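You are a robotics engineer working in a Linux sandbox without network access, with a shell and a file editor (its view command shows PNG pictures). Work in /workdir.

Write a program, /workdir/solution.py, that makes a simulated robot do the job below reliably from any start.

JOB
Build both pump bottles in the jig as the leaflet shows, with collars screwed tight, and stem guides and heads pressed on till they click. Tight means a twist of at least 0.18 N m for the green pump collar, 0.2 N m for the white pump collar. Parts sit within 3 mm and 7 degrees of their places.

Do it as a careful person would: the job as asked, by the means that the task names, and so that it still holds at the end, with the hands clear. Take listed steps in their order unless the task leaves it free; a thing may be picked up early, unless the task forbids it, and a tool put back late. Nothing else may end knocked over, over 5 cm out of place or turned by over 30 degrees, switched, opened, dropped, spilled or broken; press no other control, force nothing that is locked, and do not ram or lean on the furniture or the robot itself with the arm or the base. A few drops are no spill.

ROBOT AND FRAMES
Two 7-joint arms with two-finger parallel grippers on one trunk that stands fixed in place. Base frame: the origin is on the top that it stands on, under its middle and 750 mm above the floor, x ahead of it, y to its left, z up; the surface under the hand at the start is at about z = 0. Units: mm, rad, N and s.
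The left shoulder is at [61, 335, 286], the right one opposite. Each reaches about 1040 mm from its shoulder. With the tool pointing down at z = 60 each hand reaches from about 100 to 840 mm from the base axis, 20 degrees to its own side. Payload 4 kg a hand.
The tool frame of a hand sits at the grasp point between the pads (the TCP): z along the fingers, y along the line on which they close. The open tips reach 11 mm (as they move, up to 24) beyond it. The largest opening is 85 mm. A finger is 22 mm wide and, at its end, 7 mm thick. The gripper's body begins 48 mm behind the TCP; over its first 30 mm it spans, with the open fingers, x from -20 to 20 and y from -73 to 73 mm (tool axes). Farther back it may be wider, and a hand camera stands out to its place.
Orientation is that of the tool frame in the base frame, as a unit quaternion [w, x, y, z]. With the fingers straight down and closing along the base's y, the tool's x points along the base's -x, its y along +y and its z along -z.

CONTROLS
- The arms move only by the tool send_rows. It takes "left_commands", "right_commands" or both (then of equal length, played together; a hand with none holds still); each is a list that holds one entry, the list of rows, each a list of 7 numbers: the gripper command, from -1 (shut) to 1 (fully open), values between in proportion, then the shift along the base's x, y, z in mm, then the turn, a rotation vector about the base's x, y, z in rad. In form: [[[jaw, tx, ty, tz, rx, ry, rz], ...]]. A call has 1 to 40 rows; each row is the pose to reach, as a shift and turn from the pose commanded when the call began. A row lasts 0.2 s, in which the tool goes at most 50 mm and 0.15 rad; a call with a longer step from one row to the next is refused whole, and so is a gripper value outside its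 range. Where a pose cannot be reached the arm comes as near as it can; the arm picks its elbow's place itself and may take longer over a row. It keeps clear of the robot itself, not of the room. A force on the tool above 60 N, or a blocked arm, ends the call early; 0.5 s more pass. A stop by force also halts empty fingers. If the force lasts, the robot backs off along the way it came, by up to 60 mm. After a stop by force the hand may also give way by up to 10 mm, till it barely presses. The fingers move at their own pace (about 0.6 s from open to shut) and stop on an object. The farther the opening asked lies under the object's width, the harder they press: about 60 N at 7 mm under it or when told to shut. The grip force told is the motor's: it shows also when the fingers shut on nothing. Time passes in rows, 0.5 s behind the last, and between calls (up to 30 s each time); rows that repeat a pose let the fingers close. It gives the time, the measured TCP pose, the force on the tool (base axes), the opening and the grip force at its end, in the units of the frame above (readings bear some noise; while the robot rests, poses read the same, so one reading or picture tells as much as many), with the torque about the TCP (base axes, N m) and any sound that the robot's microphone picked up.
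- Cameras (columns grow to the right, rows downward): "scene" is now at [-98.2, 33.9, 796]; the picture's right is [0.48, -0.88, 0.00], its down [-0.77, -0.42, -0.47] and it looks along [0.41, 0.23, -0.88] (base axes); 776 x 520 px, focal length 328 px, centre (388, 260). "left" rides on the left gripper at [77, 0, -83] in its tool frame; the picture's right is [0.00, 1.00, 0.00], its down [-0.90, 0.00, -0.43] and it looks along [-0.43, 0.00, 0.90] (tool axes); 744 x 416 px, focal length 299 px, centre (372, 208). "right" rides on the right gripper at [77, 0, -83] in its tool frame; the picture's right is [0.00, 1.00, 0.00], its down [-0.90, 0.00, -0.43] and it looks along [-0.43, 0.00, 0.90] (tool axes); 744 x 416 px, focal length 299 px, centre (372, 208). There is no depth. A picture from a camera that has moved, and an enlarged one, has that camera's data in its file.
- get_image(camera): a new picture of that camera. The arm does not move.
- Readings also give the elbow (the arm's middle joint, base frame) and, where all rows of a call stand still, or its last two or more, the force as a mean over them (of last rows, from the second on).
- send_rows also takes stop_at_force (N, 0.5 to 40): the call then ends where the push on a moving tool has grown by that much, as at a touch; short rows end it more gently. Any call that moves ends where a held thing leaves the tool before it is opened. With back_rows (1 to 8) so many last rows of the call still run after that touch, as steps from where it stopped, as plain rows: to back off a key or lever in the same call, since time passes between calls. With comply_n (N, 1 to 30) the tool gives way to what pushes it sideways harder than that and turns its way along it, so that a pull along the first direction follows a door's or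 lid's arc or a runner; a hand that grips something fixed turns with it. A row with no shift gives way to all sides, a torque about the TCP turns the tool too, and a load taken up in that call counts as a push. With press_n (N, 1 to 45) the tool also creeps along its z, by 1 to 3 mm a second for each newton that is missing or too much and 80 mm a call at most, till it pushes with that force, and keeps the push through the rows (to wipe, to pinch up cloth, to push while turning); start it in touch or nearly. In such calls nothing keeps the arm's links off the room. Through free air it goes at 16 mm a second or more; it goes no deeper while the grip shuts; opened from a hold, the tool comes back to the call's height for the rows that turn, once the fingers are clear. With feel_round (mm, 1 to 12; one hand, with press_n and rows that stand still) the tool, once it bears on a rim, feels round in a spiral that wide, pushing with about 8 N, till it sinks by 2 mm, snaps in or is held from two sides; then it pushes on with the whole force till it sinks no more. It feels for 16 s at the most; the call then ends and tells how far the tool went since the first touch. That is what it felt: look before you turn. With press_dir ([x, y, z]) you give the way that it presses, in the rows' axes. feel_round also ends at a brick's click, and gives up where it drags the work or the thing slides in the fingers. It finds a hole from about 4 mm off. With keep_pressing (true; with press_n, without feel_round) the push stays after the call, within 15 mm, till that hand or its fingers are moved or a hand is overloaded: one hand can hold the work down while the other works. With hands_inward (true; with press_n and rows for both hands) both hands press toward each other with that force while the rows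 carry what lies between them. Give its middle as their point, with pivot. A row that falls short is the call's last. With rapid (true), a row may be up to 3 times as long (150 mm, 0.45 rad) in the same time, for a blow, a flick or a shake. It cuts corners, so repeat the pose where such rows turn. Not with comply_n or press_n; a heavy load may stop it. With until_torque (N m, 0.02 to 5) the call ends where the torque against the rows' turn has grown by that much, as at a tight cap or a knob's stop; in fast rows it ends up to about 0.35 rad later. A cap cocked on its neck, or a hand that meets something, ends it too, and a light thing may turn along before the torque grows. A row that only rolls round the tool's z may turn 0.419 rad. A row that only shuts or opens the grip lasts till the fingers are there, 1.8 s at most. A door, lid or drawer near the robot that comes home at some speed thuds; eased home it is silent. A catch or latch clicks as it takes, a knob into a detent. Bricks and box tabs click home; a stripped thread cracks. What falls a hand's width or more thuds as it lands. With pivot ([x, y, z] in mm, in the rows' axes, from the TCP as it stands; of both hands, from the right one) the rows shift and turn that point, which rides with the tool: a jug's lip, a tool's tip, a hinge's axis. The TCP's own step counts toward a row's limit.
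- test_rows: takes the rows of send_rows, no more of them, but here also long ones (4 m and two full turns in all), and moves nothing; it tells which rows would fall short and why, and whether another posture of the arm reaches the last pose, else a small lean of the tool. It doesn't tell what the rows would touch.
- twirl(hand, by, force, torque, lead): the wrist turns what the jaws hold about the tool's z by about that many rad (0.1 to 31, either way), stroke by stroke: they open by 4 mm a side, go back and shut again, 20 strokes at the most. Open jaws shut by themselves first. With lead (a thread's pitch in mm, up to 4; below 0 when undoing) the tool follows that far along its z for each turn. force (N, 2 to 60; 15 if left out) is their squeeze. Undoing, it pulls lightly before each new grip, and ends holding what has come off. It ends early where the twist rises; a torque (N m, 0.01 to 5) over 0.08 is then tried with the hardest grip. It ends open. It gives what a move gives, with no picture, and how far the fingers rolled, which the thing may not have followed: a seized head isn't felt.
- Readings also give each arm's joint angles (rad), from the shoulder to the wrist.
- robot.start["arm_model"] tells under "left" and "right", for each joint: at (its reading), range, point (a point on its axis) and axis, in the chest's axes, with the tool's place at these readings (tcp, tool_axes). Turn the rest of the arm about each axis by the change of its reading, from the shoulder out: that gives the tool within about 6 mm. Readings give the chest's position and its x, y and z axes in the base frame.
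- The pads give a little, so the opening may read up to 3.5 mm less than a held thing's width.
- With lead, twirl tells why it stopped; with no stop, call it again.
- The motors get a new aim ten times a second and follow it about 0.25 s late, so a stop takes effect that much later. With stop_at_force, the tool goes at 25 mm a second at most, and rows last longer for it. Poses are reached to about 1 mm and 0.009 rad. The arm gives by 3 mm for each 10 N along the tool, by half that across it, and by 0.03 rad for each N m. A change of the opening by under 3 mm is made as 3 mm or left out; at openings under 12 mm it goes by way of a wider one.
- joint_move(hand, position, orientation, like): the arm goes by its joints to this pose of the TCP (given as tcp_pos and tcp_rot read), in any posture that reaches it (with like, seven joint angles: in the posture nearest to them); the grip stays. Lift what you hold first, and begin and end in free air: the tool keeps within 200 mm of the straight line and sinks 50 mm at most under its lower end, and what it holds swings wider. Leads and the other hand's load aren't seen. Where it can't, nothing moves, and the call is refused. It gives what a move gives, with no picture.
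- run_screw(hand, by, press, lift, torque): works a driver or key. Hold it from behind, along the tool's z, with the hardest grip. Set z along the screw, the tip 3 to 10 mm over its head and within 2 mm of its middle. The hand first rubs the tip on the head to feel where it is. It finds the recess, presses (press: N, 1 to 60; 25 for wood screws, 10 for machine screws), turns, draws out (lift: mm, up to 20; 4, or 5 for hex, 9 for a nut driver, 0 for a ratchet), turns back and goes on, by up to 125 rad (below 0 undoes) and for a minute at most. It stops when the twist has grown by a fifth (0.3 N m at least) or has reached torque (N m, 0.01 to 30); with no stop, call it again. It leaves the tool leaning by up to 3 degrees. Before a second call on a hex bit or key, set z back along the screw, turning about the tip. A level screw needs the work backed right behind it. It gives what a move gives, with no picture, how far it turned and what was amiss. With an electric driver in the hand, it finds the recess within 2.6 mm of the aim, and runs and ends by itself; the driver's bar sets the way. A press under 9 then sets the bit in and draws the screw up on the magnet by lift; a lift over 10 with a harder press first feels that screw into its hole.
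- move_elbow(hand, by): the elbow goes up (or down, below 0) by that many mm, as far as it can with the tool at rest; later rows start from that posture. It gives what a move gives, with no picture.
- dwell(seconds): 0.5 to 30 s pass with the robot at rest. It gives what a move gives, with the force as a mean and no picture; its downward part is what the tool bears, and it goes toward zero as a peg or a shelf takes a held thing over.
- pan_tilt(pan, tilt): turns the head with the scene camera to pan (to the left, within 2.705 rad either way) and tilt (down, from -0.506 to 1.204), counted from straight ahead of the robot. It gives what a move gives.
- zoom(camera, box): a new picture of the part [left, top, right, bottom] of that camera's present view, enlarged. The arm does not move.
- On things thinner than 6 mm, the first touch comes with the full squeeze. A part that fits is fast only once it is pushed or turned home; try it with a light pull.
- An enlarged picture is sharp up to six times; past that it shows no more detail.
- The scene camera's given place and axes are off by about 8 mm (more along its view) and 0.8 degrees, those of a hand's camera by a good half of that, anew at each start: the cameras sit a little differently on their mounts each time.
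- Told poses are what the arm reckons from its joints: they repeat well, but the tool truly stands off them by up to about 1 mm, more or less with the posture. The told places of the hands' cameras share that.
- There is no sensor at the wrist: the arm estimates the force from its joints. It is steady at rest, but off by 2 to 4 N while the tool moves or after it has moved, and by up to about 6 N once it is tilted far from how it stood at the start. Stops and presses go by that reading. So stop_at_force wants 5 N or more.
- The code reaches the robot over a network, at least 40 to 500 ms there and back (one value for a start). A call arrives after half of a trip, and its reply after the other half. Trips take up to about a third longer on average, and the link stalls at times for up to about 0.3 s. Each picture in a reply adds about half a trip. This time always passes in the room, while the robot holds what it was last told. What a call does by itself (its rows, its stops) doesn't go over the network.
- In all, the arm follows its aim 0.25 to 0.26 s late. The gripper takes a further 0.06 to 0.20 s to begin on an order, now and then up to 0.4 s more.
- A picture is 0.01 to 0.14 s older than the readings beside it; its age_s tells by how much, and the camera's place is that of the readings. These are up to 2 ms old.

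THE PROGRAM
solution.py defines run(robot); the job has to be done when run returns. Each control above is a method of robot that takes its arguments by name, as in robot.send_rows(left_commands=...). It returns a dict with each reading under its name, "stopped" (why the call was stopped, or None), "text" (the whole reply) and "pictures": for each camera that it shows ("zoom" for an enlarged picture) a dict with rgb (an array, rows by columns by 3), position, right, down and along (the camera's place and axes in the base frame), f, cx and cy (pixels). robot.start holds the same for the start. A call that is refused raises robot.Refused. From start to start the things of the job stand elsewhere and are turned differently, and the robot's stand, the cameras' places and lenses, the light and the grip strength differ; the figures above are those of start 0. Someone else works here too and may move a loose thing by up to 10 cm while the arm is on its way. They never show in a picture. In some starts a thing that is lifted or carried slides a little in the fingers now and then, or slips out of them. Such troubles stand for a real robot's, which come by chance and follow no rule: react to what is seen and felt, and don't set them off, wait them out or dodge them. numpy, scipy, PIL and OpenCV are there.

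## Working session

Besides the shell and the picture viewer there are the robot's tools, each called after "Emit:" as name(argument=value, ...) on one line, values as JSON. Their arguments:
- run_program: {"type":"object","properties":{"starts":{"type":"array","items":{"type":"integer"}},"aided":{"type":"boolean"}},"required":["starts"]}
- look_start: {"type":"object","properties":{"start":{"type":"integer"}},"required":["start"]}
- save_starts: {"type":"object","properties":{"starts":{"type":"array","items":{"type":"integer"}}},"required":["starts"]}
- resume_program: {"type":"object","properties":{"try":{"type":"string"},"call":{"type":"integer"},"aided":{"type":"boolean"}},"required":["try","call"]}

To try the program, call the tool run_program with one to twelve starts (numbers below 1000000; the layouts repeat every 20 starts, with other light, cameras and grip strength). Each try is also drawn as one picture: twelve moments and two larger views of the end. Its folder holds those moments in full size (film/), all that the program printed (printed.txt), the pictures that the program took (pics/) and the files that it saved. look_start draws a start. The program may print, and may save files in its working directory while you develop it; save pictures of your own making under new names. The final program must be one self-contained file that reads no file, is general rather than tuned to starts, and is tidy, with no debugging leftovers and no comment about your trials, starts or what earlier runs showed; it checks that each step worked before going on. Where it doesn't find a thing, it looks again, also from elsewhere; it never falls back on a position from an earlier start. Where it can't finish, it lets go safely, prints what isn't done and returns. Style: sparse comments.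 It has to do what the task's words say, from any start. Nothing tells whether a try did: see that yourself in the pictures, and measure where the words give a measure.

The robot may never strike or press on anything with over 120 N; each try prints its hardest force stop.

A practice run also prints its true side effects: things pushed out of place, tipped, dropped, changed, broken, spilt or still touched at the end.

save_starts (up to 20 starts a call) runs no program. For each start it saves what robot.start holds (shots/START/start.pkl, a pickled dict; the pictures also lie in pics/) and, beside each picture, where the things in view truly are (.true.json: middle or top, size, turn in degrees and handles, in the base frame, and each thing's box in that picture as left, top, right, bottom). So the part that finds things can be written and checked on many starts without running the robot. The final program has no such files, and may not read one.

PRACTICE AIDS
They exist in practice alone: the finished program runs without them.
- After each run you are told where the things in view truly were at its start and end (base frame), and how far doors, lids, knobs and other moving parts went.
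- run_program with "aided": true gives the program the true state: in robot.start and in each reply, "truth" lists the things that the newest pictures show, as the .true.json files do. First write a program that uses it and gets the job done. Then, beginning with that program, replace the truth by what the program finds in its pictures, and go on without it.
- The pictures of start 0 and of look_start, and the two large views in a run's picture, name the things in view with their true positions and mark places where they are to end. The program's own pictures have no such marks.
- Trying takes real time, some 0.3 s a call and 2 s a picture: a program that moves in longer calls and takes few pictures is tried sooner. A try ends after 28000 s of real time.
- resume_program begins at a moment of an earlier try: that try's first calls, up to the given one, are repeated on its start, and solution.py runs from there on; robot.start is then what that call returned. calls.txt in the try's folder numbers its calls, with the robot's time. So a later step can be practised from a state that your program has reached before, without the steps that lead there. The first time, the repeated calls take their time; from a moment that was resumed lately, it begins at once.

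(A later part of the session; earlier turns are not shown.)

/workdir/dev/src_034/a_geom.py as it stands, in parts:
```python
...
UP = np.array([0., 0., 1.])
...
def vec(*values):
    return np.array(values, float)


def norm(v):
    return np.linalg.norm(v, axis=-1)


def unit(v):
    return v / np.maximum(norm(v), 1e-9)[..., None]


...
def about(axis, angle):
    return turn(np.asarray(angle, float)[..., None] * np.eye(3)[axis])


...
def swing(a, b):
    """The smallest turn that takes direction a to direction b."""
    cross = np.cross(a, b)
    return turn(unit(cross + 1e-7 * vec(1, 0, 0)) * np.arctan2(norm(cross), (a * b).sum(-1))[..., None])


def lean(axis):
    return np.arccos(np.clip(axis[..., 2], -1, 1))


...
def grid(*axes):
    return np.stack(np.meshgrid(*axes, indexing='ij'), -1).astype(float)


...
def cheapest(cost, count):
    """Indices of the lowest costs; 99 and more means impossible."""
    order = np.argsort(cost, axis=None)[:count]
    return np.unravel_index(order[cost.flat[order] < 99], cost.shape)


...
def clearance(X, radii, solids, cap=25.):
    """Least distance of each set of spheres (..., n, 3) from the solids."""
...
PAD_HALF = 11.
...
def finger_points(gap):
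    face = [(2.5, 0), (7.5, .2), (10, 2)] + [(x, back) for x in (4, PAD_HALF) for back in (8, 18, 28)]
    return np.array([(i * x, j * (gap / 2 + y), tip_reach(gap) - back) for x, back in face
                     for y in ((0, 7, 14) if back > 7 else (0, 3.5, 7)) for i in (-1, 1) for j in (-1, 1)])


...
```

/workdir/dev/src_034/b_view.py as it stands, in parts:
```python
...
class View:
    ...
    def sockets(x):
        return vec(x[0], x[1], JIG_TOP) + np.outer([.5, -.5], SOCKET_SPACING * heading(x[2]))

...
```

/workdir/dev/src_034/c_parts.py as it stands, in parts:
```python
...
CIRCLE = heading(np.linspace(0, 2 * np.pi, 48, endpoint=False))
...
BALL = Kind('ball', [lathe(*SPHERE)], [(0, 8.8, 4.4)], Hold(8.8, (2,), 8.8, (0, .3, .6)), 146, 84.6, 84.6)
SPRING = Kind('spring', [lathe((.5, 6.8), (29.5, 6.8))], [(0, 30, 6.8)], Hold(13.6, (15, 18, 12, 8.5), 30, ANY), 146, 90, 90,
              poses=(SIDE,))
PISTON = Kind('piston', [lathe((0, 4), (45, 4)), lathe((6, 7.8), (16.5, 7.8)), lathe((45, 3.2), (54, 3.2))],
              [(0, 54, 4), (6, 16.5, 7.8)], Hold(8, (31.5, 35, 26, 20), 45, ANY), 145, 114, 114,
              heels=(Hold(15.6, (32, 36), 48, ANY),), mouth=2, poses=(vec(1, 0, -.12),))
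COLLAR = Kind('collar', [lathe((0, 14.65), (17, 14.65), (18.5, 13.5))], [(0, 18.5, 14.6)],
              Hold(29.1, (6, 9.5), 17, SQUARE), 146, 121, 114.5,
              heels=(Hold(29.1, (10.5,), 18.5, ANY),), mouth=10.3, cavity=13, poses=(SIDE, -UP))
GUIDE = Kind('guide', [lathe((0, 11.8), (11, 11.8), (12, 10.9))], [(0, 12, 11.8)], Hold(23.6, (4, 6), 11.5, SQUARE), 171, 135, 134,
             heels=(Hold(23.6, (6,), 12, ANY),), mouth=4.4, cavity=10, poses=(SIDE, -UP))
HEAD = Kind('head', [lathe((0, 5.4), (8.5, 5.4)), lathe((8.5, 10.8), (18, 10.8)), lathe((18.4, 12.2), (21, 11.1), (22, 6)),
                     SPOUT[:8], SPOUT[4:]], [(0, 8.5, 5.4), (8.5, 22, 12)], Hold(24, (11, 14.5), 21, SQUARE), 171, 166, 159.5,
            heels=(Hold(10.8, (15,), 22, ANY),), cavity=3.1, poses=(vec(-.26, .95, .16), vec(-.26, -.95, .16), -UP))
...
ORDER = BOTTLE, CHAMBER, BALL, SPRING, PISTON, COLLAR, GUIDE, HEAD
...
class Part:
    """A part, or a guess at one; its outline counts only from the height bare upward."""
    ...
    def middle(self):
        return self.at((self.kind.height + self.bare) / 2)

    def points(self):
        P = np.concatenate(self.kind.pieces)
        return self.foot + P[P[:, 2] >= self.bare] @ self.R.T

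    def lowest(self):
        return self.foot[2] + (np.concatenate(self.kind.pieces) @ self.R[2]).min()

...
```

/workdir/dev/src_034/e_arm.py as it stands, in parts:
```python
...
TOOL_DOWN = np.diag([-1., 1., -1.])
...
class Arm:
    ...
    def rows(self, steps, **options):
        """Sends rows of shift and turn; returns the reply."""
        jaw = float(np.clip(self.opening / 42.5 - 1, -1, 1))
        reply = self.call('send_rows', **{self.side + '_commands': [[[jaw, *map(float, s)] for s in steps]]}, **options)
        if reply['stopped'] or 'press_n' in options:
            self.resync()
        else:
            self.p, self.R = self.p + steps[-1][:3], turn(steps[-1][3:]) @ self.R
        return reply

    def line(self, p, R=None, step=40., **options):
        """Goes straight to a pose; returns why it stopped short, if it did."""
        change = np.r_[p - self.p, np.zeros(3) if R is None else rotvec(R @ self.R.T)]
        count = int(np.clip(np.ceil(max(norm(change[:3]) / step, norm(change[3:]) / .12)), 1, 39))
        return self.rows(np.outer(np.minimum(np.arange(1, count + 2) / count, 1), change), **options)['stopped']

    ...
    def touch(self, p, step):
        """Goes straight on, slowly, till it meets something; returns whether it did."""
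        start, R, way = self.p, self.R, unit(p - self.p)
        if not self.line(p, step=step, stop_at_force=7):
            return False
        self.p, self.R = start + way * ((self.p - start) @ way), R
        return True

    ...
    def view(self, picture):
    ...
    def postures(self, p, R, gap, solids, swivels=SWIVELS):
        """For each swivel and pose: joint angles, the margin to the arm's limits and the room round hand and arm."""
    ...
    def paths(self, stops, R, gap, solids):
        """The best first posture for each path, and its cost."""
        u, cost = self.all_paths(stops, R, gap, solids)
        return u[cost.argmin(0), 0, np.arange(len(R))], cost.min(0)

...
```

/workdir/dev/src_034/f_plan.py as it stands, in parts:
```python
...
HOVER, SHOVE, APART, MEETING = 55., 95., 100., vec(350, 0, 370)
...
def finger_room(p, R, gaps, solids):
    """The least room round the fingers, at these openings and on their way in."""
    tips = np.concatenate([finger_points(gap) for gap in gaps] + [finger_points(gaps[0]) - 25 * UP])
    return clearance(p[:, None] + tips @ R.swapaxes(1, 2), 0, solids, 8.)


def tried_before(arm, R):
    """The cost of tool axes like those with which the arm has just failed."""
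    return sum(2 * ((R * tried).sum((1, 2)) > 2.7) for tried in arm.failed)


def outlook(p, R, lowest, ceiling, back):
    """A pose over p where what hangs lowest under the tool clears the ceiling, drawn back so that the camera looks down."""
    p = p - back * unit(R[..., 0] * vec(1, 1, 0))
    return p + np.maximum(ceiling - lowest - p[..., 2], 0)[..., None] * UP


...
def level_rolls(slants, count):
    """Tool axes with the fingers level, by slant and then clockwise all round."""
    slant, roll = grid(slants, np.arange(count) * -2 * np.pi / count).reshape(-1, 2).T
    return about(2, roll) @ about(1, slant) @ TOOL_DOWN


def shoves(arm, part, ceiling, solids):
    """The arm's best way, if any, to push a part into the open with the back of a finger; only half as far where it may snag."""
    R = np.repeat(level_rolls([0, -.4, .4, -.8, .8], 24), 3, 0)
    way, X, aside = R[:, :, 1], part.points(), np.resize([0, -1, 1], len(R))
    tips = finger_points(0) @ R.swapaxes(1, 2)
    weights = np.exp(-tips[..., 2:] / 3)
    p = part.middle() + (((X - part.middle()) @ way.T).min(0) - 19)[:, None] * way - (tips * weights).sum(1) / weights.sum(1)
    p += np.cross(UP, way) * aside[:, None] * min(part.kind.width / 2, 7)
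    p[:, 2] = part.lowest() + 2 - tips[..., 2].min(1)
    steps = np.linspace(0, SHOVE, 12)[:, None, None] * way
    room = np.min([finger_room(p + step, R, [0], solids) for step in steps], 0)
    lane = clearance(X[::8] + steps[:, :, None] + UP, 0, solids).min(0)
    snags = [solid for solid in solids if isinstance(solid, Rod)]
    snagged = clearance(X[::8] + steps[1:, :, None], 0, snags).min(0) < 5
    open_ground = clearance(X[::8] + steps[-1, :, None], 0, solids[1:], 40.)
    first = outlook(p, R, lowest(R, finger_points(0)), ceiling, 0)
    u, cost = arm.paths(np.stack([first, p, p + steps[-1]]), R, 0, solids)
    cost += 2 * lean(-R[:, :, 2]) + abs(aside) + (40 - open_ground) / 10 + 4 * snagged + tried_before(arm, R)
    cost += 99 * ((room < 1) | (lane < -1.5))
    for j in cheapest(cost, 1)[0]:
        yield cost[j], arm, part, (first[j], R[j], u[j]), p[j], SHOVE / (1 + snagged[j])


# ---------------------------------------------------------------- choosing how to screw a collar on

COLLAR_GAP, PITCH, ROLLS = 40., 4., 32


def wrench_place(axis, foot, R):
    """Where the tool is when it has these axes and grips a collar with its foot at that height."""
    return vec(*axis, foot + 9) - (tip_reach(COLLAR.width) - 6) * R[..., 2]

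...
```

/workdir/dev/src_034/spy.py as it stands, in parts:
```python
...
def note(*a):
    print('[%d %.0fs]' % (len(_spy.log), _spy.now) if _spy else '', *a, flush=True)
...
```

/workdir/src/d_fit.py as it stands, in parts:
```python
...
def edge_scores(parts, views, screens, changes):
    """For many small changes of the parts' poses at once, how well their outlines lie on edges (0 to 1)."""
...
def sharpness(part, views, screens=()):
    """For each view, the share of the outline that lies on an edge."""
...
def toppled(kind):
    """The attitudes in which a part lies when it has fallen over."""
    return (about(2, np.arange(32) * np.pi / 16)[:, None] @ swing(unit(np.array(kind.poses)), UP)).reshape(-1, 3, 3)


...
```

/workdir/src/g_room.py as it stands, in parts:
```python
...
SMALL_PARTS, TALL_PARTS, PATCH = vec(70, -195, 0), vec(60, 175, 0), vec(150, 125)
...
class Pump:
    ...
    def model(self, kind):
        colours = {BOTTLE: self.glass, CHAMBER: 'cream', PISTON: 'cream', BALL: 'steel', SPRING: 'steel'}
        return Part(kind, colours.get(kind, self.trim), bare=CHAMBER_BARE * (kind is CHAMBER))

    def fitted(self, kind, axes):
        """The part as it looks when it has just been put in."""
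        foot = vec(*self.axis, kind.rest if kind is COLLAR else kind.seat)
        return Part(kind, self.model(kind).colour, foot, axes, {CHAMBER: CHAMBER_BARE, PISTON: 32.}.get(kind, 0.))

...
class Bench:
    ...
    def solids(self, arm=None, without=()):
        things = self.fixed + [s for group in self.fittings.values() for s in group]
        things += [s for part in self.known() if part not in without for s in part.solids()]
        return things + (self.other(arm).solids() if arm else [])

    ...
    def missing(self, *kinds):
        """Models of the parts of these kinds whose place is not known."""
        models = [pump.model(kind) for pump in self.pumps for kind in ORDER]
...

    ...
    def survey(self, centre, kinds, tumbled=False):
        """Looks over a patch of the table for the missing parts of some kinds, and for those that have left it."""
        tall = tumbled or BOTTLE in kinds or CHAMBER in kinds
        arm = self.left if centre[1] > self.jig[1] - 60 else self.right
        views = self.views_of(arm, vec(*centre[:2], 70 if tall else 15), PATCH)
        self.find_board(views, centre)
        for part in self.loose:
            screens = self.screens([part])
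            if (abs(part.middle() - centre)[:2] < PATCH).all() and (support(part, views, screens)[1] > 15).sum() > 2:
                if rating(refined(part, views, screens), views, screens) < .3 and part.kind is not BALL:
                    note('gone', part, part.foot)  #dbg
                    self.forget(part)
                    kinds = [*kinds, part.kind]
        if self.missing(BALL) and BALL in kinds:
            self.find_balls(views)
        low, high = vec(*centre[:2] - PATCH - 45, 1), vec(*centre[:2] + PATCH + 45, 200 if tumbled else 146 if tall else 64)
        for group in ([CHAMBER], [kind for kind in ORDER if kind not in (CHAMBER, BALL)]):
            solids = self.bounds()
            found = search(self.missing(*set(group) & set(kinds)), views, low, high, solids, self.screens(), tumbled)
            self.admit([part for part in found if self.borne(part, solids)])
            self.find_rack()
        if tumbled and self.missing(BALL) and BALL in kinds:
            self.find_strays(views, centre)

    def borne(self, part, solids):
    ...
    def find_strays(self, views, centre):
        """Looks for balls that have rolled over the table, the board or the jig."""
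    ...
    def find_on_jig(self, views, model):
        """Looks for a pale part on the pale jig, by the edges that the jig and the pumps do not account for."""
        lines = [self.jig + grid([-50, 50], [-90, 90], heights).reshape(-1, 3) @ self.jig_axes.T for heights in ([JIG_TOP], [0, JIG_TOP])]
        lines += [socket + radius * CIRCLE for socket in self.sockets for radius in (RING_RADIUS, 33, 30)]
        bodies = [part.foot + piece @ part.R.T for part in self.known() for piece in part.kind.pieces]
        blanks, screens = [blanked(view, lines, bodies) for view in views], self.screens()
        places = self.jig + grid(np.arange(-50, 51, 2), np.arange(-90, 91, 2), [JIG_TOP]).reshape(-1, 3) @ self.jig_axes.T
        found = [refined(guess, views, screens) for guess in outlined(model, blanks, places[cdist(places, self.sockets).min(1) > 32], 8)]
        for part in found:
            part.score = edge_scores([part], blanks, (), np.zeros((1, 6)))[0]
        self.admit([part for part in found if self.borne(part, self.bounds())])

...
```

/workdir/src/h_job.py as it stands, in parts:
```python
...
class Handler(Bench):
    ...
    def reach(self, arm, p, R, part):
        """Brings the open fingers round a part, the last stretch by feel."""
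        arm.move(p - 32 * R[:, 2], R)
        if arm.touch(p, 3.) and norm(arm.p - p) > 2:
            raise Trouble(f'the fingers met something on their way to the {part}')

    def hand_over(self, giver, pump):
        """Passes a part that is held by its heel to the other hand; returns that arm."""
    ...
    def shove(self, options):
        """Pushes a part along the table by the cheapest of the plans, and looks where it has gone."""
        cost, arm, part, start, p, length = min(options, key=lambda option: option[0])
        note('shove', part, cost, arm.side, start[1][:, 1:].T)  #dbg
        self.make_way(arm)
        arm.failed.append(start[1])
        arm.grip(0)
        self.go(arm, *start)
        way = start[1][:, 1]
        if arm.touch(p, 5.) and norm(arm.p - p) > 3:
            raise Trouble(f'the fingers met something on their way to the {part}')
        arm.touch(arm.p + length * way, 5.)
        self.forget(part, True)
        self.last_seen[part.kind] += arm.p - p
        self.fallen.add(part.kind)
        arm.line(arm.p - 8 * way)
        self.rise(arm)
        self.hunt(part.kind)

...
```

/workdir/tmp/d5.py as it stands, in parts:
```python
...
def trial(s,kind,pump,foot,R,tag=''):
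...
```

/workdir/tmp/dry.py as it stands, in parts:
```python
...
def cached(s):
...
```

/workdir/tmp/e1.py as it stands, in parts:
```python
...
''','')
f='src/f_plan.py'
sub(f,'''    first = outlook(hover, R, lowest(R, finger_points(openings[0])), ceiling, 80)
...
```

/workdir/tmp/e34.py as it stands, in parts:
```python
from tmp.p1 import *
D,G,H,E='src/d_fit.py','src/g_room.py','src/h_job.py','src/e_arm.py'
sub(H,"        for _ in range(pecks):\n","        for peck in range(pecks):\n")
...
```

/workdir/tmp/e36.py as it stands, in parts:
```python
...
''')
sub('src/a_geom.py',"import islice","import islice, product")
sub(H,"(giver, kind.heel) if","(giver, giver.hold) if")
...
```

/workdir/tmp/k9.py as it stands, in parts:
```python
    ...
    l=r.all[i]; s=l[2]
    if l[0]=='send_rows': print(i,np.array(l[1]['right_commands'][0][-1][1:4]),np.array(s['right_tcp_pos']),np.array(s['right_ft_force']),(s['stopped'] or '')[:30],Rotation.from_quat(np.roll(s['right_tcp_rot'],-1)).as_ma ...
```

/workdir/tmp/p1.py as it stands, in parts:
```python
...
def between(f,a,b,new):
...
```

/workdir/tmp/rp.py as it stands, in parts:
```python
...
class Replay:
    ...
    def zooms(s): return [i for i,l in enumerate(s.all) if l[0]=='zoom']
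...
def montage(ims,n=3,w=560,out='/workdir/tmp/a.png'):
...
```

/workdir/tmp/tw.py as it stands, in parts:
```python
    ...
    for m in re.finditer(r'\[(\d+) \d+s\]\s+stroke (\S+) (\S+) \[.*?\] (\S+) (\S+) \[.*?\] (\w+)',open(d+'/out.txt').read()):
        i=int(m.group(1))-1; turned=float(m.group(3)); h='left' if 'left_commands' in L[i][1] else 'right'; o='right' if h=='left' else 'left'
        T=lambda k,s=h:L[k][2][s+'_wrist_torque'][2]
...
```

View /workdir/tmp/a.png

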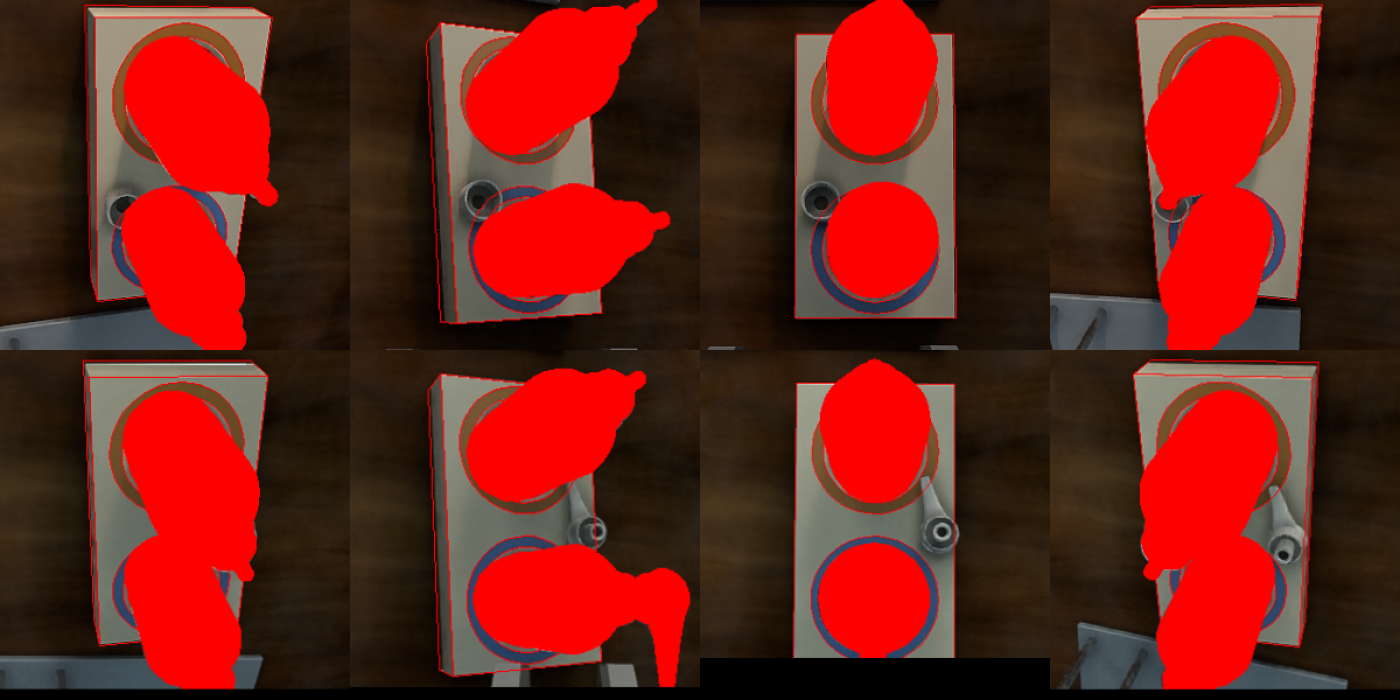

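```bash
cd /workdir && python3 - <<'E'
from tmp.p1 import *
f='src/g_room.py'
sub(f,"            part.score = edge_scores([part], blanks, (), np.zeros((1, 6)))[0]\n","            part.score = np.median(sharpness(part, views, screens)) - .2\n")
sub(f,'''        if tumbled and self.missing(BALL) and BALL in kinds:
            self.find_strays(views, centre)
''','''        for model in self.missing(*kinds) * tumbled:
            if model.kind is BALL:
                self.find_strays(views, centre)
            elif model.colour in ('white', 'cream') and (abs(self.jig - centre)[:2] < PATCH).all():
                self.find_on_jig(views, model)
''')
E
python3 -m tmp.b28 | grep -A1 "^0" | grep -v "^--" | cut -c1-100; cat tmp/d5.py | head -70
```

```text
034_start404 guide 4
   0.57 [33.54 17.86 37.99] [-0.  0. -1.] [0.74 0.77 0.8  0.77]
034_start404 piston 4
   0.39 [32.72 89.3  38.49] [ 0.92  0.37 -0.12] [0.67 0.55 0.45 0.62]
034_start404 collar 6
   0.29 [35.62 23.91 46.65] [ 0.92 -0.4   0.  ] [0.3  0.44 0.58 0.54]
034_start404 head 14
   0.41 [32.21 19.04 43.06] [-0.95  0.27  0.16] [0.56 0.6  0.67 0.63]
031_start259 head 12
   0.59 [-40.04   6.17  43.  ] [-0. -0. -1.] [0.94 0.67 0.78 0.81]
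031_start259 piston 5
   0.37 [-37.11 -11.06  38.49] [ 0.39 -0.91 -0.12] [0.99 0.43 0.67 0.47]
031_start259 guide 5
   0.47 [-41.06   6.82  38.01] [ 0. -0. -1.] [0.95 0.7  0.65 0.52]
034_start404 guide 5
   0.56 [33.66 17.71 37.99] [-0.  0. -1.] [0.74 0.76 0.75 0.82]
from tmp.dry import *
m.note=lambda *a:None
rng=np.random.default_rng(1)
def trial(s,kind,pump,foot,R,tag=''):
    j=cached(s); j.__class__=DJ; j.o=[]; t=time.time(); pump=j.pumps[pump]; step=ORDER.index(kind)
    for p in j.pumps: p.parts.update({k:p.fitted(k,j.spout_axes) for k in ORDER[:step]})
    j.loose=[p for p in j.loose if ORDER.index(p.kind)>step]
    part=Part(kind,pump.model(kind).colour,foot,R); j.loose.append(part); j.hunt=lambda *a:None
    try:
        a=j.fetch(kind,pump); j.o[-1]+=' w%.0f lvl%.0f'%(a.hold.width,a.grip_height); j.put_in(j.hand_over(a,pump) if a.hold in kind.heels else a,pump)
    except (Trouble,Hopeless) as e: j.o.append('!!'+str(e))
    print(s,kind.name,foot.round(),' | '.join(j.o),round(time.time()-t),flush=True)
if __name__=='__main__':
    trial(111,CHAMBER,1,vec(331.9,328.9,13.2),swing(UP,unit(vec(.11,.99,.04))))
    trial(150,PISTON,1,vec(206.7,183.7,9.71),swing(UP,unit(vec(.64,-.76,-.12))))
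    trial(132,PISTON,1,vec(325.4,220.5,9.71),swing(UP,unit(vec(-.5,.87,-.12))))
```

```bash
cd /workdir && python3 - <<'E'
from tmp.p1 import *
sub('src/g_room.py',"for model in self.missing(*kinds) * tumbled:","for model in self.missing(*kinds) if tumbled else ():")
E
cat tmp/dry.py; cat tmp/dr.sh; python3 -m tmp.sv 034_start404 034_start409 034_start402
```

```text
from tmp.rp import *
import tmp.rp as m
from tmp.sim import Dry
def cached(s):
    c=pickle.load(open(f'tmp/scene{s}.pkl','rb')); j=Job(Dry(s%20)); j.set_jig(c['sockets'])
    def mk(t,d):
        o=object.__new__(getattr(m,t)); o.__dict__.update(d); return o
    j.fittings={k:[mk(*x) for x in v] for k,v in c['fit'].items()}
    j.loose=[Part(KINDS[k],*a) for k,*a in c['loose']]
    j.pumps=[Pump(g,t,k) for (g,t),k in zip(COLOURS,j.sockets)]
    return j
class DJ(Job):
    def take(j,options):
        plan=min(options,key=lambda p:p.cost); a=plan.arm; j.make_way(a); j.go(a,*plan.start); j.forget(plan.part,True)
        a.held=plan.part.carried(np.zeros(3),np.eye(3)); a.held.foot,a.held.R=-plan.grip[1].T@plan.grip[0],plan.grip[1].T; a.hold=plan.hold; a.readings[a.side+'_finger_gap']=plan.hold.width
        j.o.append(f"{plan.part.kind.name[:2]}{a.side[0].upper()} {plan.cost:.1f} s{lean(-plan.grip[1][:,2]):.1f}"+('n' if plan.opening<plan.hold.width+10 else '')+' HEEL'*(plan.hold in plan.part.kind.heels)); return a
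    def set_down(j,a):
        w=j.bring(a,[onto_table(a.held.kind,*j.free_spots(a.p))]); j.loose.append(Part(a.held.kind,a.held.colour,w.foot,w.axes)); a.held=None; j.o[-1]+=f' ASIDE{w.foot[:2].round()}'
    def hand_over(j,giver,pump):
        taker,kind=j.other(giver),giver.held.kind; j.make_way(giver); t=time.time()
        options=list(handovers(giver,taker,into_pump(kind,pump.axis,j.spout_axes),j.ceiling(),j.solids(),j.solids(None,pump.parts.values())))
        if not options: raise Trouble('no handover')
        cost,offer,start,grip=min(options,key=lambda o:o[0]); j.o[-1]+=f' PASS {cost:.1f} s{lean(-grip[1][:,2]):.1f} ang{np.arccos(offer[1][:,2]@start[1][:,2]):.1f} n{len(options)} {time.time()-t:.0f}s'
        j.go(giver,*offer); taker.readings[taker.side+'_finger_gap']=kind.width+13; j.go(taker,*start); j.last=(offer,start,grip)
        taker.held=Part(kind,giver.held.colour,-grip[1].T@grip[0],grip[1].T); taker.hold=kind.hold; giver.held=None
        giver.p=giver.p-APART*giver.R[:,2]
        for a,p,R in ((giver,giver.p,giver.R),(taker,start[0]+APART*start[1][:,2],start[1])):
            a.jump(p,R,inverse(a.side,p[None],R[None],0.)[0][0])
        return taker
    def shove(j,options):
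        cost,a,part,start,p,L=min(options,key=lambda o:o[0]); j.make_way(a); j.go(a,*start); part.foot=part.foot+(L-5)*start[1][:,1]; j.o.append(f'SHOVE{a.side[0]} {cost:.1f} L{L} {start[1][:,1:].T.ravel()}')
    def put_in(j,a,pump):
        k=a.held.kind; j.bring(a,[into_pump(k,pump.axis,j.spout_axes)],pump.parts.values()); a.held=None; pump.parts[k]=pump.fitted(k,j.spout_axes)
        if k in (BALL,SPRING):
            try: a.vantage(vec(*pump.axis,MOUTH),190,UP,ALL_ROUND,j.solids(a),[0])
            except Trouble: j.o[-1]+=' NOBORE'
if __name__=='__main__':
  for s in map(int,sys.argv[1:]):
    m.note=lambda *a:None
    j=cached(s); j.__class__=DJ; j.o=[]; t=time.time()
    try:
        j.tidy(); j.o.append('tidied %d'%(time.time()-t))
        for kind in ORDER:
            for pump in j.pumps:
                a=j.fetch(kind,pump); j.put_in(j.hand_over(a,pump) if a.hold in kind.heels else a,pump)
    except (Trouble,Hopeless) as e: j.o.append('!!'+str(e))
    print(s,' | '.join(j.o),round(time.time()-t),flush=True)
export OMP_NUM_THREADS=1 OPENBLAS_NUM_THREADS=1
python3 -m tmp.dry 100 121 143 105 106 9 > tmp/o1.txt 2>&1 & python3 -m tmp.dry 128 150 111 132 117 15 > tmp/o2.txt 2>&1; wait; cat tmp/o1.txt tmp/o2.txt | sed 's/np.float64//g; s/array//g; s/ s0.0//g'
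034_start404 16 58s green collar 1.4,1.0 18/18 0.90 | white collar 0.3,0.5 20/21 0.67
034_start409 16 46s 
034_start402 16 57s piston 0.1,-2.0 0/0 0.85 | white collar 0.4,-0.2 18/19 0.86
```

```bash
cd /workdir && cat > tmp/d6.py <<'E'
from tmp.d5 import *
def rest(kind,xy,R,top):
    p=Part(kind,'x',R=R); return vec(*xy,top)-vec(*p.middle()[:2],p.lowest())
which=int(sys.argv[1])
if which==0:
    trial(409,HEAD,0,vec(394.3,-158.4,22),about(2,1.0)@about(0,np.pi))
    trial(404,GUIDE,1,vec(311,268,44),about(0,np.pi))
rng=np.random.default_rng(which)
for n in range(9):
    s=(404,409,402)[n%3]; kind=(GUIDE,PISTON,COLLAR,HEAD,SPRING)[(n+which)%5]; j=cached(s)
    while True:
        T=np.r_[np.tile(np.eye(3),(12*(kind not in (PISTON,SPRING)),1,1)),toppled(kind)]; R=T[rng.integers(len(T))]
        xy=j.jig[:2]+rng.uniform(-1,1,2)*vec(45,85); foot=rest(kind,xy,R,32); p=Part(kind,'x',foot,R)
        if cdist(p.points()[:,:2],j.sockets[:,:2]).min()>30: break
    print((xy-j.jig[:2]).round(),R[:,2].round(1),end=' '); trial(s,kind,int(kind is not PISTON or n%2),foot,R)
E
export OMP_NUM_THREADS=1 OPENBLAS_NUM_THREADS=1; timeout 560 python3 -m tmp.d6 0 > tmp/o1.txt 2>&1 & timeout 560 python3 -m tmp.d6 1 > tmp/o2.txt 2>&1; wait; cat tmp/o1.txt tmp/o2.txt | sed 's/np.float64//g; s/array//g' | cut -c1-260
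```

```text
409 head [ 394. -158.   22.] heR 6.1 s2.9 HEEL w11 lvl0 PASS 1.8 s0.0 ang2.9 n10 0s 2
404 guide [311. 268.  44.] guR 13.7 s3.1 HEEL w24 lvl0 PASS 3.4 s0.2 ang2.9 n12 0s 1
[-44.  53.] [ 0.9  0.4 -0. ] 404 guide [229. 301.  44.] guR 10.2 s1.8n HEEL w24 lvl0 PASS 2.0 s0.0 ang1.8 n12 0s 1
[-45.  61.] [ 0.  -1.  -0.1] 409 piston [233. 338.  42.] piL 13.7 s2.1n HEEL w16 lvl0 PASS 0.2 s0.0 ang2.1 n24 1s 4
[33.  7.] [-0.4  0.9 -0. ] 402 collar [314. 249.  47.] coL 15.3 s1.6n HEEL w29 lvl0 PASS 1.4 s0.0 ang1.6 n12 0s 1
[45. 82.] [ 0.9 -0.4  0.2] 404 head [313. 336.  41.] heL 12.9 s1.6 HEEL w11 lvl0 PASS 1.3 s0.0 ang1.6 n10 0s 1
[20.  4.] [ 0.4  0.9 -0. ] 409 spring [292. 241.  39.] !!the spring cannot be gripped 16
[ 39. -24.] [ 0. -0. -1.] 402 guide [316. 226.  44.] SHOVEl 9.8 L47.5 [ 0.26 -0.97  0.   -0.38 -0.1  -0.92] | guR 8.5 s2.1 HEEL w24 lvl0 PASS 1.9 s0.0 ang2.1 n12 0s 3
[ 38. -10.] [ 1.   0.  -0.1] 404 piston [290. 240.  42.] piL 4.6 s1.1 w8 lvl0 2
[41. -0.] [-0.  0. -1.] 409 collar [319. 250.  50.] coR 8.2 s2.9 HEEL w29 lvl0 PASS 1.5 s0.0 ang2.9 n12 0s 2
[ 42. -82.] [-0. -0. -1.] 402 head [319. 168.  54.] heR 6.7 s2.9 HEEL w11 lvl0 PASS 1.6 s0.0 ang2.9 n10 0s 1
[ 29. -15.] [-0.6  0.8 -0.1] 404 piston [323. 212.  42.] !!the piston cannot be gripped 8
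[-33. -16.] [0. 0. 1.] 409 collar [245. 233.  32.] !!the white collar cannot be gripped 8
[-20.  -3.] [0. 0. 1.] 402 head [258. 248.  32.] !!the white head cannot be gripped 4
[43. 78.] [-0.  1. -0.] 404 spring [321. 314.  39.] spL 6.5 s1.3 w14 lvl0 6
[-31.  80.] [-0.  0. -1.] 409 guide [247. 330.  44.] !!the white guide cannot be gripped 3
[-35.  21.] [ 0.8 -0.6 -0.1] 402 piston [221. 286.  42.] piR 19.6 s1.6n HEEL w16 lvl0 PASS 0.2 s0.0 ang1.6 n23 1s 4
[-41.   5.] [ 0.2  1.  -0. ] 404 collar [235. 246.  47.] !!the white collar cannot be gripped 5
[34. -5.] [0. 0. 1.] 409 head [312. 245.  32.] heL 5.2 s0.8 ASIDE[458. 310.] | heL 1.4 s0.2 w24 lvl0 1
[-44.  25.] [ 0.8  0.6 -0. ] 402 spring [221. 267.  39.] spR 5.2 s1.1 w14 lvl0 5
```

```bash
cd /workdir && cat > tmp/d7.py <<'E'
from tmp.d5 import *
def scene(s,kind,foot,R):
    j=cached(s); j.__class__=DJ; j.o=[]; pump=j.pumps[1]; step=ORDER.index(kind)
    for p in j.pumps: p.parts.update({k:p.fitted(k,j.spout_axes) for k in ORDER[:step]})
    j.loose=[p for p in j.loose if ORDER.index(p.kind)>step]
    part=Part(kind,pump.model(kind).colour,foot,R); j.loose.append(part); return j,part
CASES=[(409,COLLAR,vec(245,233,32),np.eye(3)),(402,HEAD,vec(258,248,32),about(2,np.pi)),(409,GUIDE,vec(247,330,44),about(0,np.pi)),
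 (404,COLLAR,vec(235,246,46.7),swing(UP,unit(vec(.2,1,0)))),(404,PISTON,vec(323,212,41.7),swing(UP,unit(vec(-.6,.8,-.12)))),(409,SPRING,vec(292,241,38.8),swing(UP,unit(vec(.4,.9,0))))]
if __name__=='__main__':
  for c in CASES:
    j,part=scene(*c); solids=j.solids(None,[part]); print(c[1].name,c[2],part.middle()-j.jig)
    # any tool pose with the shut fingertips touching the part's middle height, hand free?
    az,sl,ro=grid(np.arange(24)*np.pi/12,[.3,.5,.7,.9,1.1,1.3],np.arange(12)*np.pi/6).reshape(-1,3).T
    R=about(2,az)@about(1,sl)@about(2,ro)@TOOL_DOWN
    p=part.middle()+6*UP-22*R[:,:,2]
    for a in j.arms:
        u,margin,room=a.postures(p,R,0,solids,np.linspace(-.9,.9,5)); fr=finger_room(p,R,[0],solids)
        ok=((margin>2)&(room>0)).any(0)&(fr>0)
        print('  ',a.side,ok.sum(),sorted({(int(np.degrees(x).round()),round(float(y),1)) for x,y in zip(az[ok],sl[ok])})[:14], 'best room',room.max(0)[fr>0].max().round())
E
python3 -m tmp.d7
```

```text
collar [245. 233.  32.] [-32.63 -16.97  41.25]
   left 6 [(195, 1.3), (225, 0.7)] best room 11.0
   right 61 [(120, 0.5), (165, 0.3), (180, 0.3), (195, 0.3), (195, 0.5), (195, 0.7), (195, 0.9), (195, 1.1), (195, 1.3), (210, 0.5), (210, 0.7), (210, 0.9), (225, 0.5), (225, 0.7)] best room 19.0
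head [258. 248.  32.] [-19.38  -2.36  43.  ]
   left 6 [(210, 1.1)] best room 10.0
   right 38 [(195, 0.5), (195, 0.7), (195, 0.9), (195, 1.1), (195, 1.3), (210, 0.3), (210, 0.7), (210, 0.9), (210, 1.1)] best room 15.0
guide [247. 330.  44.] [-30.63  80.03  38.  ]
   left 52 [(45, 0.5), (45, 0.7), (45, 0.9), (60, 0.5), (60, 0.7), (75, 0.5), (75, 0.7), (90, 0.5), (90, 0.7)] best room 16.0
   right 3 [(150, 0.3), (225, 0.9)] best room 7.0
collar [235.  246.   46.7] [-41.37   5.18  46.7 ]
   left 49 [(195, 1.3), (210, 1.1), (225, 0.9), (240, 0.7), (240, 0.9), (240, 1.1), (255, 0.5), (255, 0.7), (255, 0.9), (255, 1.1)] best room 14.0
   right 172 [(105, 0.3), (120, 0.3), (135, 0.3), (150, 0.3), (165, 0.3), (180, 0.3), (195, 0.3), (195, 0.5), (195, 0.7), (195, 0.9), (195, 1.1), (195, 1.3), (210, 0.3), (210, 0.5)] best room 25.0
piston [323.  212.   41.7] [ 28.73 -16.44  38.48]
   left 128 [(0, 0.3), (0, 0.5), (0, 0.7), (0, 0.9), (15, 0.5), (15, 0.7), (15, 0.9), (30, 0.5), (30, 0.7), (30, 0.9), (30, 1.1), (45, 0.5), (45, 0.7), (45, 0.9)] best room 20.0
   right 50 [(0, 0.3), (0, 0.5), (0, 0.7), (15, 0.5), (315, 1.1), (330, 0.5), (330, 0.7), (330, 0.9), (345, 0.3), (345, 0.5), (345, 0.7), (345, 0.9)] best room 18.0
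spring [292.  241.   38.8] [20.36  4.51 38.8 ]
   left 100 [(0, 0.5), (0, 0.7), (0, 0.9), (15, 0.5), (15, 0.7), (15, 0.9), (30, 0.5), (30, 0.7), (30, 0.9), (315, 0.5), (315, 0.7), (315, 0.9), (330, 0.5), (330, 0.7)] best room 13.0
   right 49 [(0, 0.5), (315, 0.5), (315, 0.7), (315, 0.9), (330, 0.5), (330, 0.7), (330, 0.9), (330, 1.1), (345, 0.5), (345, 0.7), (345, 0.9)] best room 13.0
```

```bash
cd /workdir && cp src/f_plan.py tmp/f_plan_old.txt && python3 - <<'E'
from tmp.p1 import *
between('src/f_plan.py',"def shoves(arm, part, ceiling, solids):","# ---------------------------------------------------------------- choosing how to screw",'''def shoves(arm, part, ceiling, solids):
    """The arm's ways to push a part into the open with the shut fingers, best with the back of one."""
    R = (level_rolls([0, .4, .7, 1], 24)[:, None] @ about(2, np.arange(4) * np.pi / 2)).reshape(-1, 3, 3)
    X, tips = part.points()[::4], finger_points(0) @ R.swapaxes(1, 2)
    heights = tips[..., 2] - tips[..., 2].min(1, keepdims=True) + part.lowest() + 2
    weights, snags = np.exp(-heights[..., None] / 3), [solid for solid in solids if isinstance(solid, Rod)]
    ends = (tips * weights).sum(1) / weights.sum(1)
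    for way, length in product(CIRCLE[::2], (SHOVE, SHOVE / 2)):
        steps, across = np.linspace(0, length, 9)[:, None, None] * way, np.cross(UP, way)
        snagged = clearance(X + steps[1:], 0, snags).min() < 5
        if clearance(X + steps + UP, 0, solids).min() < -1.5 or (snagged and length == SHOVE):
            continue
        front = np.where(heights < min(X[:, 2].max(), part.lowest() + 30) + 2, tips @ way, -99).max(1)
        p = np.outer((X @ way).min() - 5 - front, way) + np.outer((part.middle() - ends) @ across, across)
        p[:, 2] = heights[:, 0] - tips[:, 0, 2]
        aside = np.repeat([0, -1, 1], len(R))
        p, turns = np.tile(p, (3, 1)) + np.outer(aside * min(part.kind.width / 2, 7), across), np.tile(R, (3, 1, 1))
        cost = 2 * lean(-turns[:, :, 2]) + 3 * (1 - abs(turns[:, :, 1] @ way)) + abs(aside) + tried_before(arm, turns)
        cost += (40 - clearance(X + steps[-1], 0, solids[1:], 40.)) / 10 + 4 * snagged + (length < SHOVE)
        free = cheapest(cost, len(cost))[0]
        for step in steps[::2]:
            free = free[finger_room(p[free] + step, turns[free], [0], solids) > 1][:300]
        if len(free):
            p, turns = p[free], turns[free]
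            first = outlook(p, turns, lowest(turns, finger_points(0)), ceiling, 0)
            u, reach = arm.paths(np.stack([first, p, p + steps[-1]]), turns, 0, solids)
            for j in cheapest(cost[free] + reach, 1)[0]:
                yield cost[free[j]] + reach[j], arm, part, (first[j], turns[j], u[j]), p[j], length * way


''')
f='src/h_job.py'
sub(f,"cost, arm, part, start, p, length = min(options","cost, arm, part, start, p, push = min(options")
sub(f,"note('shove', part, cost, arm.side, start[1][:, 1:].T)","note('shove', part, cost, arm.side, push, start[1][:, 1:].T.ravel())")
sub(f,"        way = start[1][:, 1]\n","")
sub(f,"arm.touch(arm.p + length * way, 5.)","arm.touch(arm.p + push, 5.)")
sub(f,"arm.line(arm.p - 8 * way)","arm.line(arm.p - 8 * unit(push))")
sub('tmp/dry.py',"part.foot=part.foot+(L-5)*start[1][:,1]; j.o.append(f'SHOVE{a.side[0]} {cost:.1f} L{L} {start[1][:,1:].T.ravel()}')","part.foot=part.foot+L-5*unit(L); part.foot[2]-=(part.lowest()>25)*32*(clearance(part.middle()[None]*vec(1,1,0)+UP,0,j.fittings['jig'])>0); j.o.append(f'SHOVE{a.side[0]} {cost:.1f} {L[:2].round()} y{abs(unit(L)@start[1][:,1]):.1f} s{lean(-start[1][:,2]):.1f}')")
E
cat > tmp/d8.py <<'E'
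from tmp.d7 import *
for s,kind,foot,R in CASES: trial(s,kind,1,foot,R)
E
export OMP_NUM_THREADS=1 OPENBLAS_NUM_THREADS=1; timeout 560 python3 -m tmp.d8 > tmp/o1.txt 2>&1 & timeout 560 python3 -m tmp.d5 > tmp/o2.txt 2>&1; wait; cat tmp/o1.txt tmp/o2.txt | sed 's/np.float64//g; s/array//g' | cut -c1-260
```

```text
409 collar [245. 233.  32.] SHOVEr 10.2 [-92. -25.] y0.8 s0.7 | coR 0.3 s0.0 w29 lvl0 21
402 head [258. 248.  32.] SHOVEr 10.5 [-92. -25.] y0.5 s1.0 | heR 1.2 s0.0 w24 lvl0 17
409 guide [247. 330.  44.] SHOVEl 5.7 [-92. -25.] y0.5 s0.7 | guR 11.2 s2.1 HEEL w24 lvl0 PASS 1.6 s0.0 ang2.1 n12 0s 31
404 collar [235. 246.  47.] SHOVEl 11.5 [-12.  46.] y0.4 s1.0 | !!the white collar cannot be gripped 21
404 piston [323. 212.  42.] !!the piston cannot be gripped 16
409 spring [292. 241.  39.] spL 22.7 s1.6n w14 lvl0 5
111 chamber [332. 329.  13.] chL 11.7 s1.6 HEEL w6 lvl0 PASS 0.4 s0.0 ang1.6 n24 1s 2
150 piston [207. 184.  10.] piR 7.3 s1.6 HEEL w16 lvl0 PASS 0.3 s0.0 ang1.6 n23 1s 4
132 piston [325. 220.  10.] piR 5.7 s1.8 HEEL w16 lvl0 PASS 0.9 s0.2 ang1.8 n24 1s 3
```

```bash
cd /workdir && grep -n "TROUBLE" -B4 -A1 runs/034_start408/out.txt | cut -c1-210 | head -70; echo; grep -n "TROUBLE" -B4 -A2 runs/034_start400/out.txt | cut -c1-210 | head -30
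```

```text
30-[37 128s] found blue bottle [230.04 433.8    5.09] [-0.17 -0.    0.99] 0.83
31-[43 166s] take green collar left cost 1.5 slant 0.25 42.1 [380.29 124.92   5.87] [ 0.18  0.32  0.58 -0.    0.   -0.  ] 0.5
32-[46 172s]    gap 0.0 41.6 [-1.06  0.13 22.1 ]
33-the green collar is not between the fingers
34:[46 172s] TROUBLE 
35-[59 202s] board [352.4  59.5] 244.0 124.0 0.0
--
77-[204 493s]    felt [0. 0.] [-0.04  0.2 ] 129.7 [ 1.7 -0.2  1.4]
78-[208 497s]    bore spring 0.64
79-[214 512s] take spring right cost 6.6 slant 1.08 26.6 [320.91 149.82   6.8 ] [ 0.45 -1.88 -0.   -0.   -0.    0.  ] 0.74
80-the fingers met something on their way to the spring
81:[216 516s] TROUBLE 
82-[226 540s] take spring left cost 8.5 slant 1.08 20.6 [321.34 151.05   6.8 ] [ 0.    1.2  -0.    0.    0.   -0.03] 0.68
83-the fingers met something on their way to the spring
84:[228 545s] TROUBLE 
85-[237 562s] take spring left cost 8.2 slant 1.08 26.6 [321.3  151.08   6.8 ] [-0.05  0.03 -0.    0.    0.   -0.  ] 0.67
86-the fingers met something on their way to the spring
87:[239 567s] TROUBLE 
88-[249 590s] take spring right cost 9.3 slant 1.08 26.6 [321.58 150.73   6.8 ] [ 0.2  -0.35 -0.    0.    0.   -0.01] 0.69
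89-the fingers met something on their way to the spring
90:[251 595s] TROUBLE 
91-[261 623s] take spring right cost 9.8 slant 1.32 20.6 [322.24 153.64   6.8 ] [ 0.38  2.9   0.   -0.    0.   -0.02] 0.74
--
177-[582 1278s]    press 12.0 [ 0.   0.1 -1. ] 134.0 [-2.2 -1.6 13.6]
178-[583 1280s]    press 3 [-0.6 -0.2 -1. ] 134.0 [-0.7 -0.4  2.9]
179-[592 1292s] take white guide left cost 1.0 slant 0.00 36.6 [332.86  64.23   6.01] [ 1.87 -0.2  -0.   -0.    0.   -0.  ] 0.18
180-the white guide is not where it was
181:[592 1292s] TROUBLE 
182-[604 1315s] board [356.99  65.43] 244.0 124.0 0.0

134-[432 971s] refused it found no way there; nothing moved
135-[433 971s] refused it found no way there; nothing moved
136-[435 974s] refused it found no way there; nothing moved
137-the right arm finds no free way
138:[435 974s] TROUBLE 
139-[440 984s] screw plan 3.0 left [ 0.77 -0.21  0.61] [ 0.11  0.77 -0.92  1.95  0.09  1.49 -0.69] [-0.19 -0.04  0.98] [ 1.47  0.6   0.    1.39 -0.21  1.1   1.36] 0.79
140-[444 1008s]    hold 54.4 34.1 [-0.6 -1.   0.5]
```

```bash
cd /workdir && python3 -m tmp.tr "spring" 034_start408 | cut -c1-400; python3 - <<'E'
from tmp.rp import *
r=Replay('034_start408')
for i in (214,215,216,227,228,238,239,250,251):
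    l=r.all[i]
    if l[0]=='send_rows':
        side='left' if 'left_commands' in l[1] else 'right'; print(i,side,l[2][side+'_tcp_pos'],l[2][side+'_ft_force'],np.round(l[1][side+'_commands'][0][-1],1),l[2]['stopped'])
ims=[]
for i in (213,225,236,248,260,45,42):
    i=max(z for z in r.zooms() if z<=i); v=r.view(i); im=v.rgb.copy(); cv2.putText(im,str(i),(5,22),0,.7,(255,0,0),2); ims.append(im)
montage(ims,3,520)
E
```

```text
034_start408
   pump spring [369. -18.  15.] 0 59 calls 0 - 196 n 197
   pump spring [322. 138.   7.] 90 5 calls 0 - 214 n 215
   pump spring [369. -18.  40.] 0 60 calls 197 - 197 n 1
   pump spring [279. 297. 105.] 0 58 calls 204 - 681 n 451
   pump spring [322. 140.   7.] 90 4 calls 215 - 249 n 35
   pump spring [322. 142.   7.] 90 2 calls 250 - 261 n 12
   pump spring [323. 142.   7.] 90 2 calls 262 - 263 n 2
   pump spring [323. 143.  28.] 88 6 calls 264 - 264 n 1
   pump spring [251. 125. 127.] 78 123 calls 267 - 267 n 1
   pump spring [278. 201. 105.] 180 149 calls 276 - 669 n 376
   pump spring [278. 299. 104.] 0 59 calls 341 - 342 n 2
   pump spring [277. 297. 105.] 0 58 calls 352 - 386 n 24
   pump spring [277. 202. 105.] 180 145 calls 466 - 478 n 10
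   pump spring [277. 203. 104.] 180 147 calls 475 - 475 n 1
   pump spring [278. 203. 105.] 180 146 calls 487 - 681 n 19
214 right [324.7, 106.7, 54.8] [1.8, -1.5, 1.9] [ -0.4  -0.4   8.9 -20.3  -0.   -0.    0. ] None
215 right [324.7, 120.0, 32.3] [1.7, -1.9, 2.4] [ -0.4  -1.4  15.  -28.2   0.    0.    0. ] stopped in row 12 (right hand): the force on the tool changed by as much as was asked; the commanded pose now lies on the row's line, as far along as the tool got
227 left [322.5, 120.7, 32.4] [-1.7, -0.1, 1.0] [ -0.5  -1.   15.1 -28.2   0.    0.    0. ] stopped in row 11 (left hand): the force on the tool changed by as much as was asked; the commanded pose now lies on the row's line, as far along as the tool got
238 left [322.6, 120.7, 32.0] [-0.5, 1.4, 1.6] [ -0.4  -1.   15.1 -28.2   0.    0.    0. ] stopped in row 11 (left hand): the force on the tool changed by as much as was asked; the commanded pose now lies on the row's line, as far along as the tool got
250 right [323.3, 120.8, 32.2] [1.3, 0.0, 1.1] [ -0.4  -0.9  15.1 -28.2   0.    0.    0. ] stopped in row 11 (right hand): the force on the tool changed by as much as was asked; the commanded pose now lies on the row's line, as far along as the tool got
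```

View /workdir/tmp/a.png

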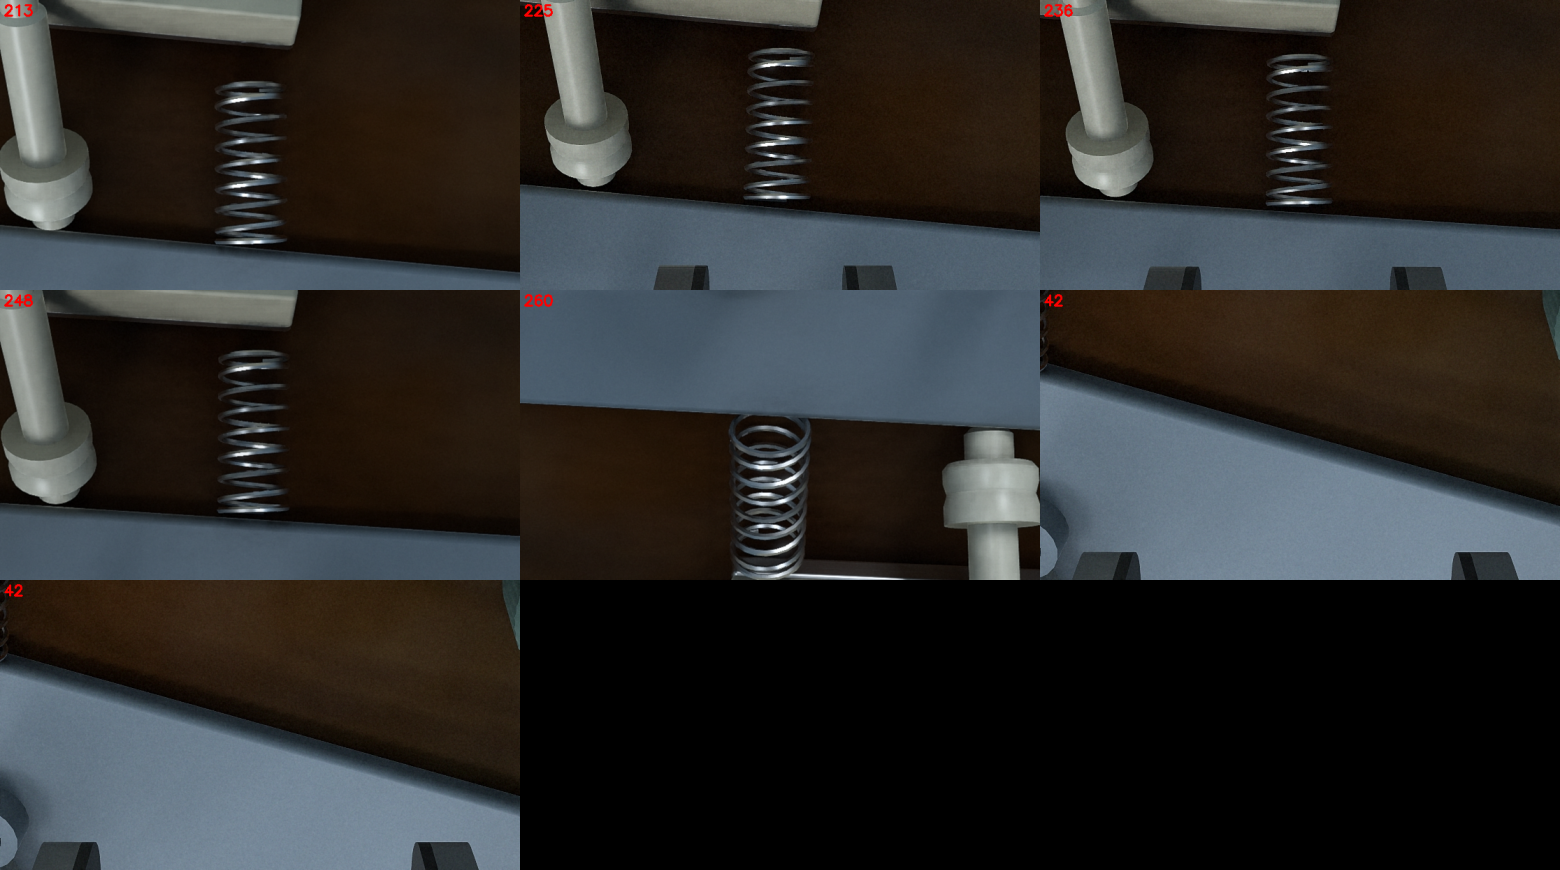

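```bash
cd /workdir && python3 - <<'E'
from tmp.p1 import *
sub('src/a_geom.py',"face = [(2.5, 0), (7.5, .2), (10, 2)] + [(x, back)","face = [(2.5, 0), (7.5, .2), (10, 2), (10.8, 4.8), (PAD_HALF, 12.5)] + [(x, back)")
sub('src/h_job.py',"""        if arm.touch(p, 3.) and norm(arm.p - p) > 2:
""","""        if arm.touch(p, 3.) and norm(arm.p - p) > 2:
            for either in self.arms:
                either.failed += [R, R @ about(2, np.pi)]
""")
E
(timeout 570 bash tmp/dr.sh > tmp/dr.txt 2>&1; cut -c1-420 tmp/dr.txt)
```

```text
(no output)
```

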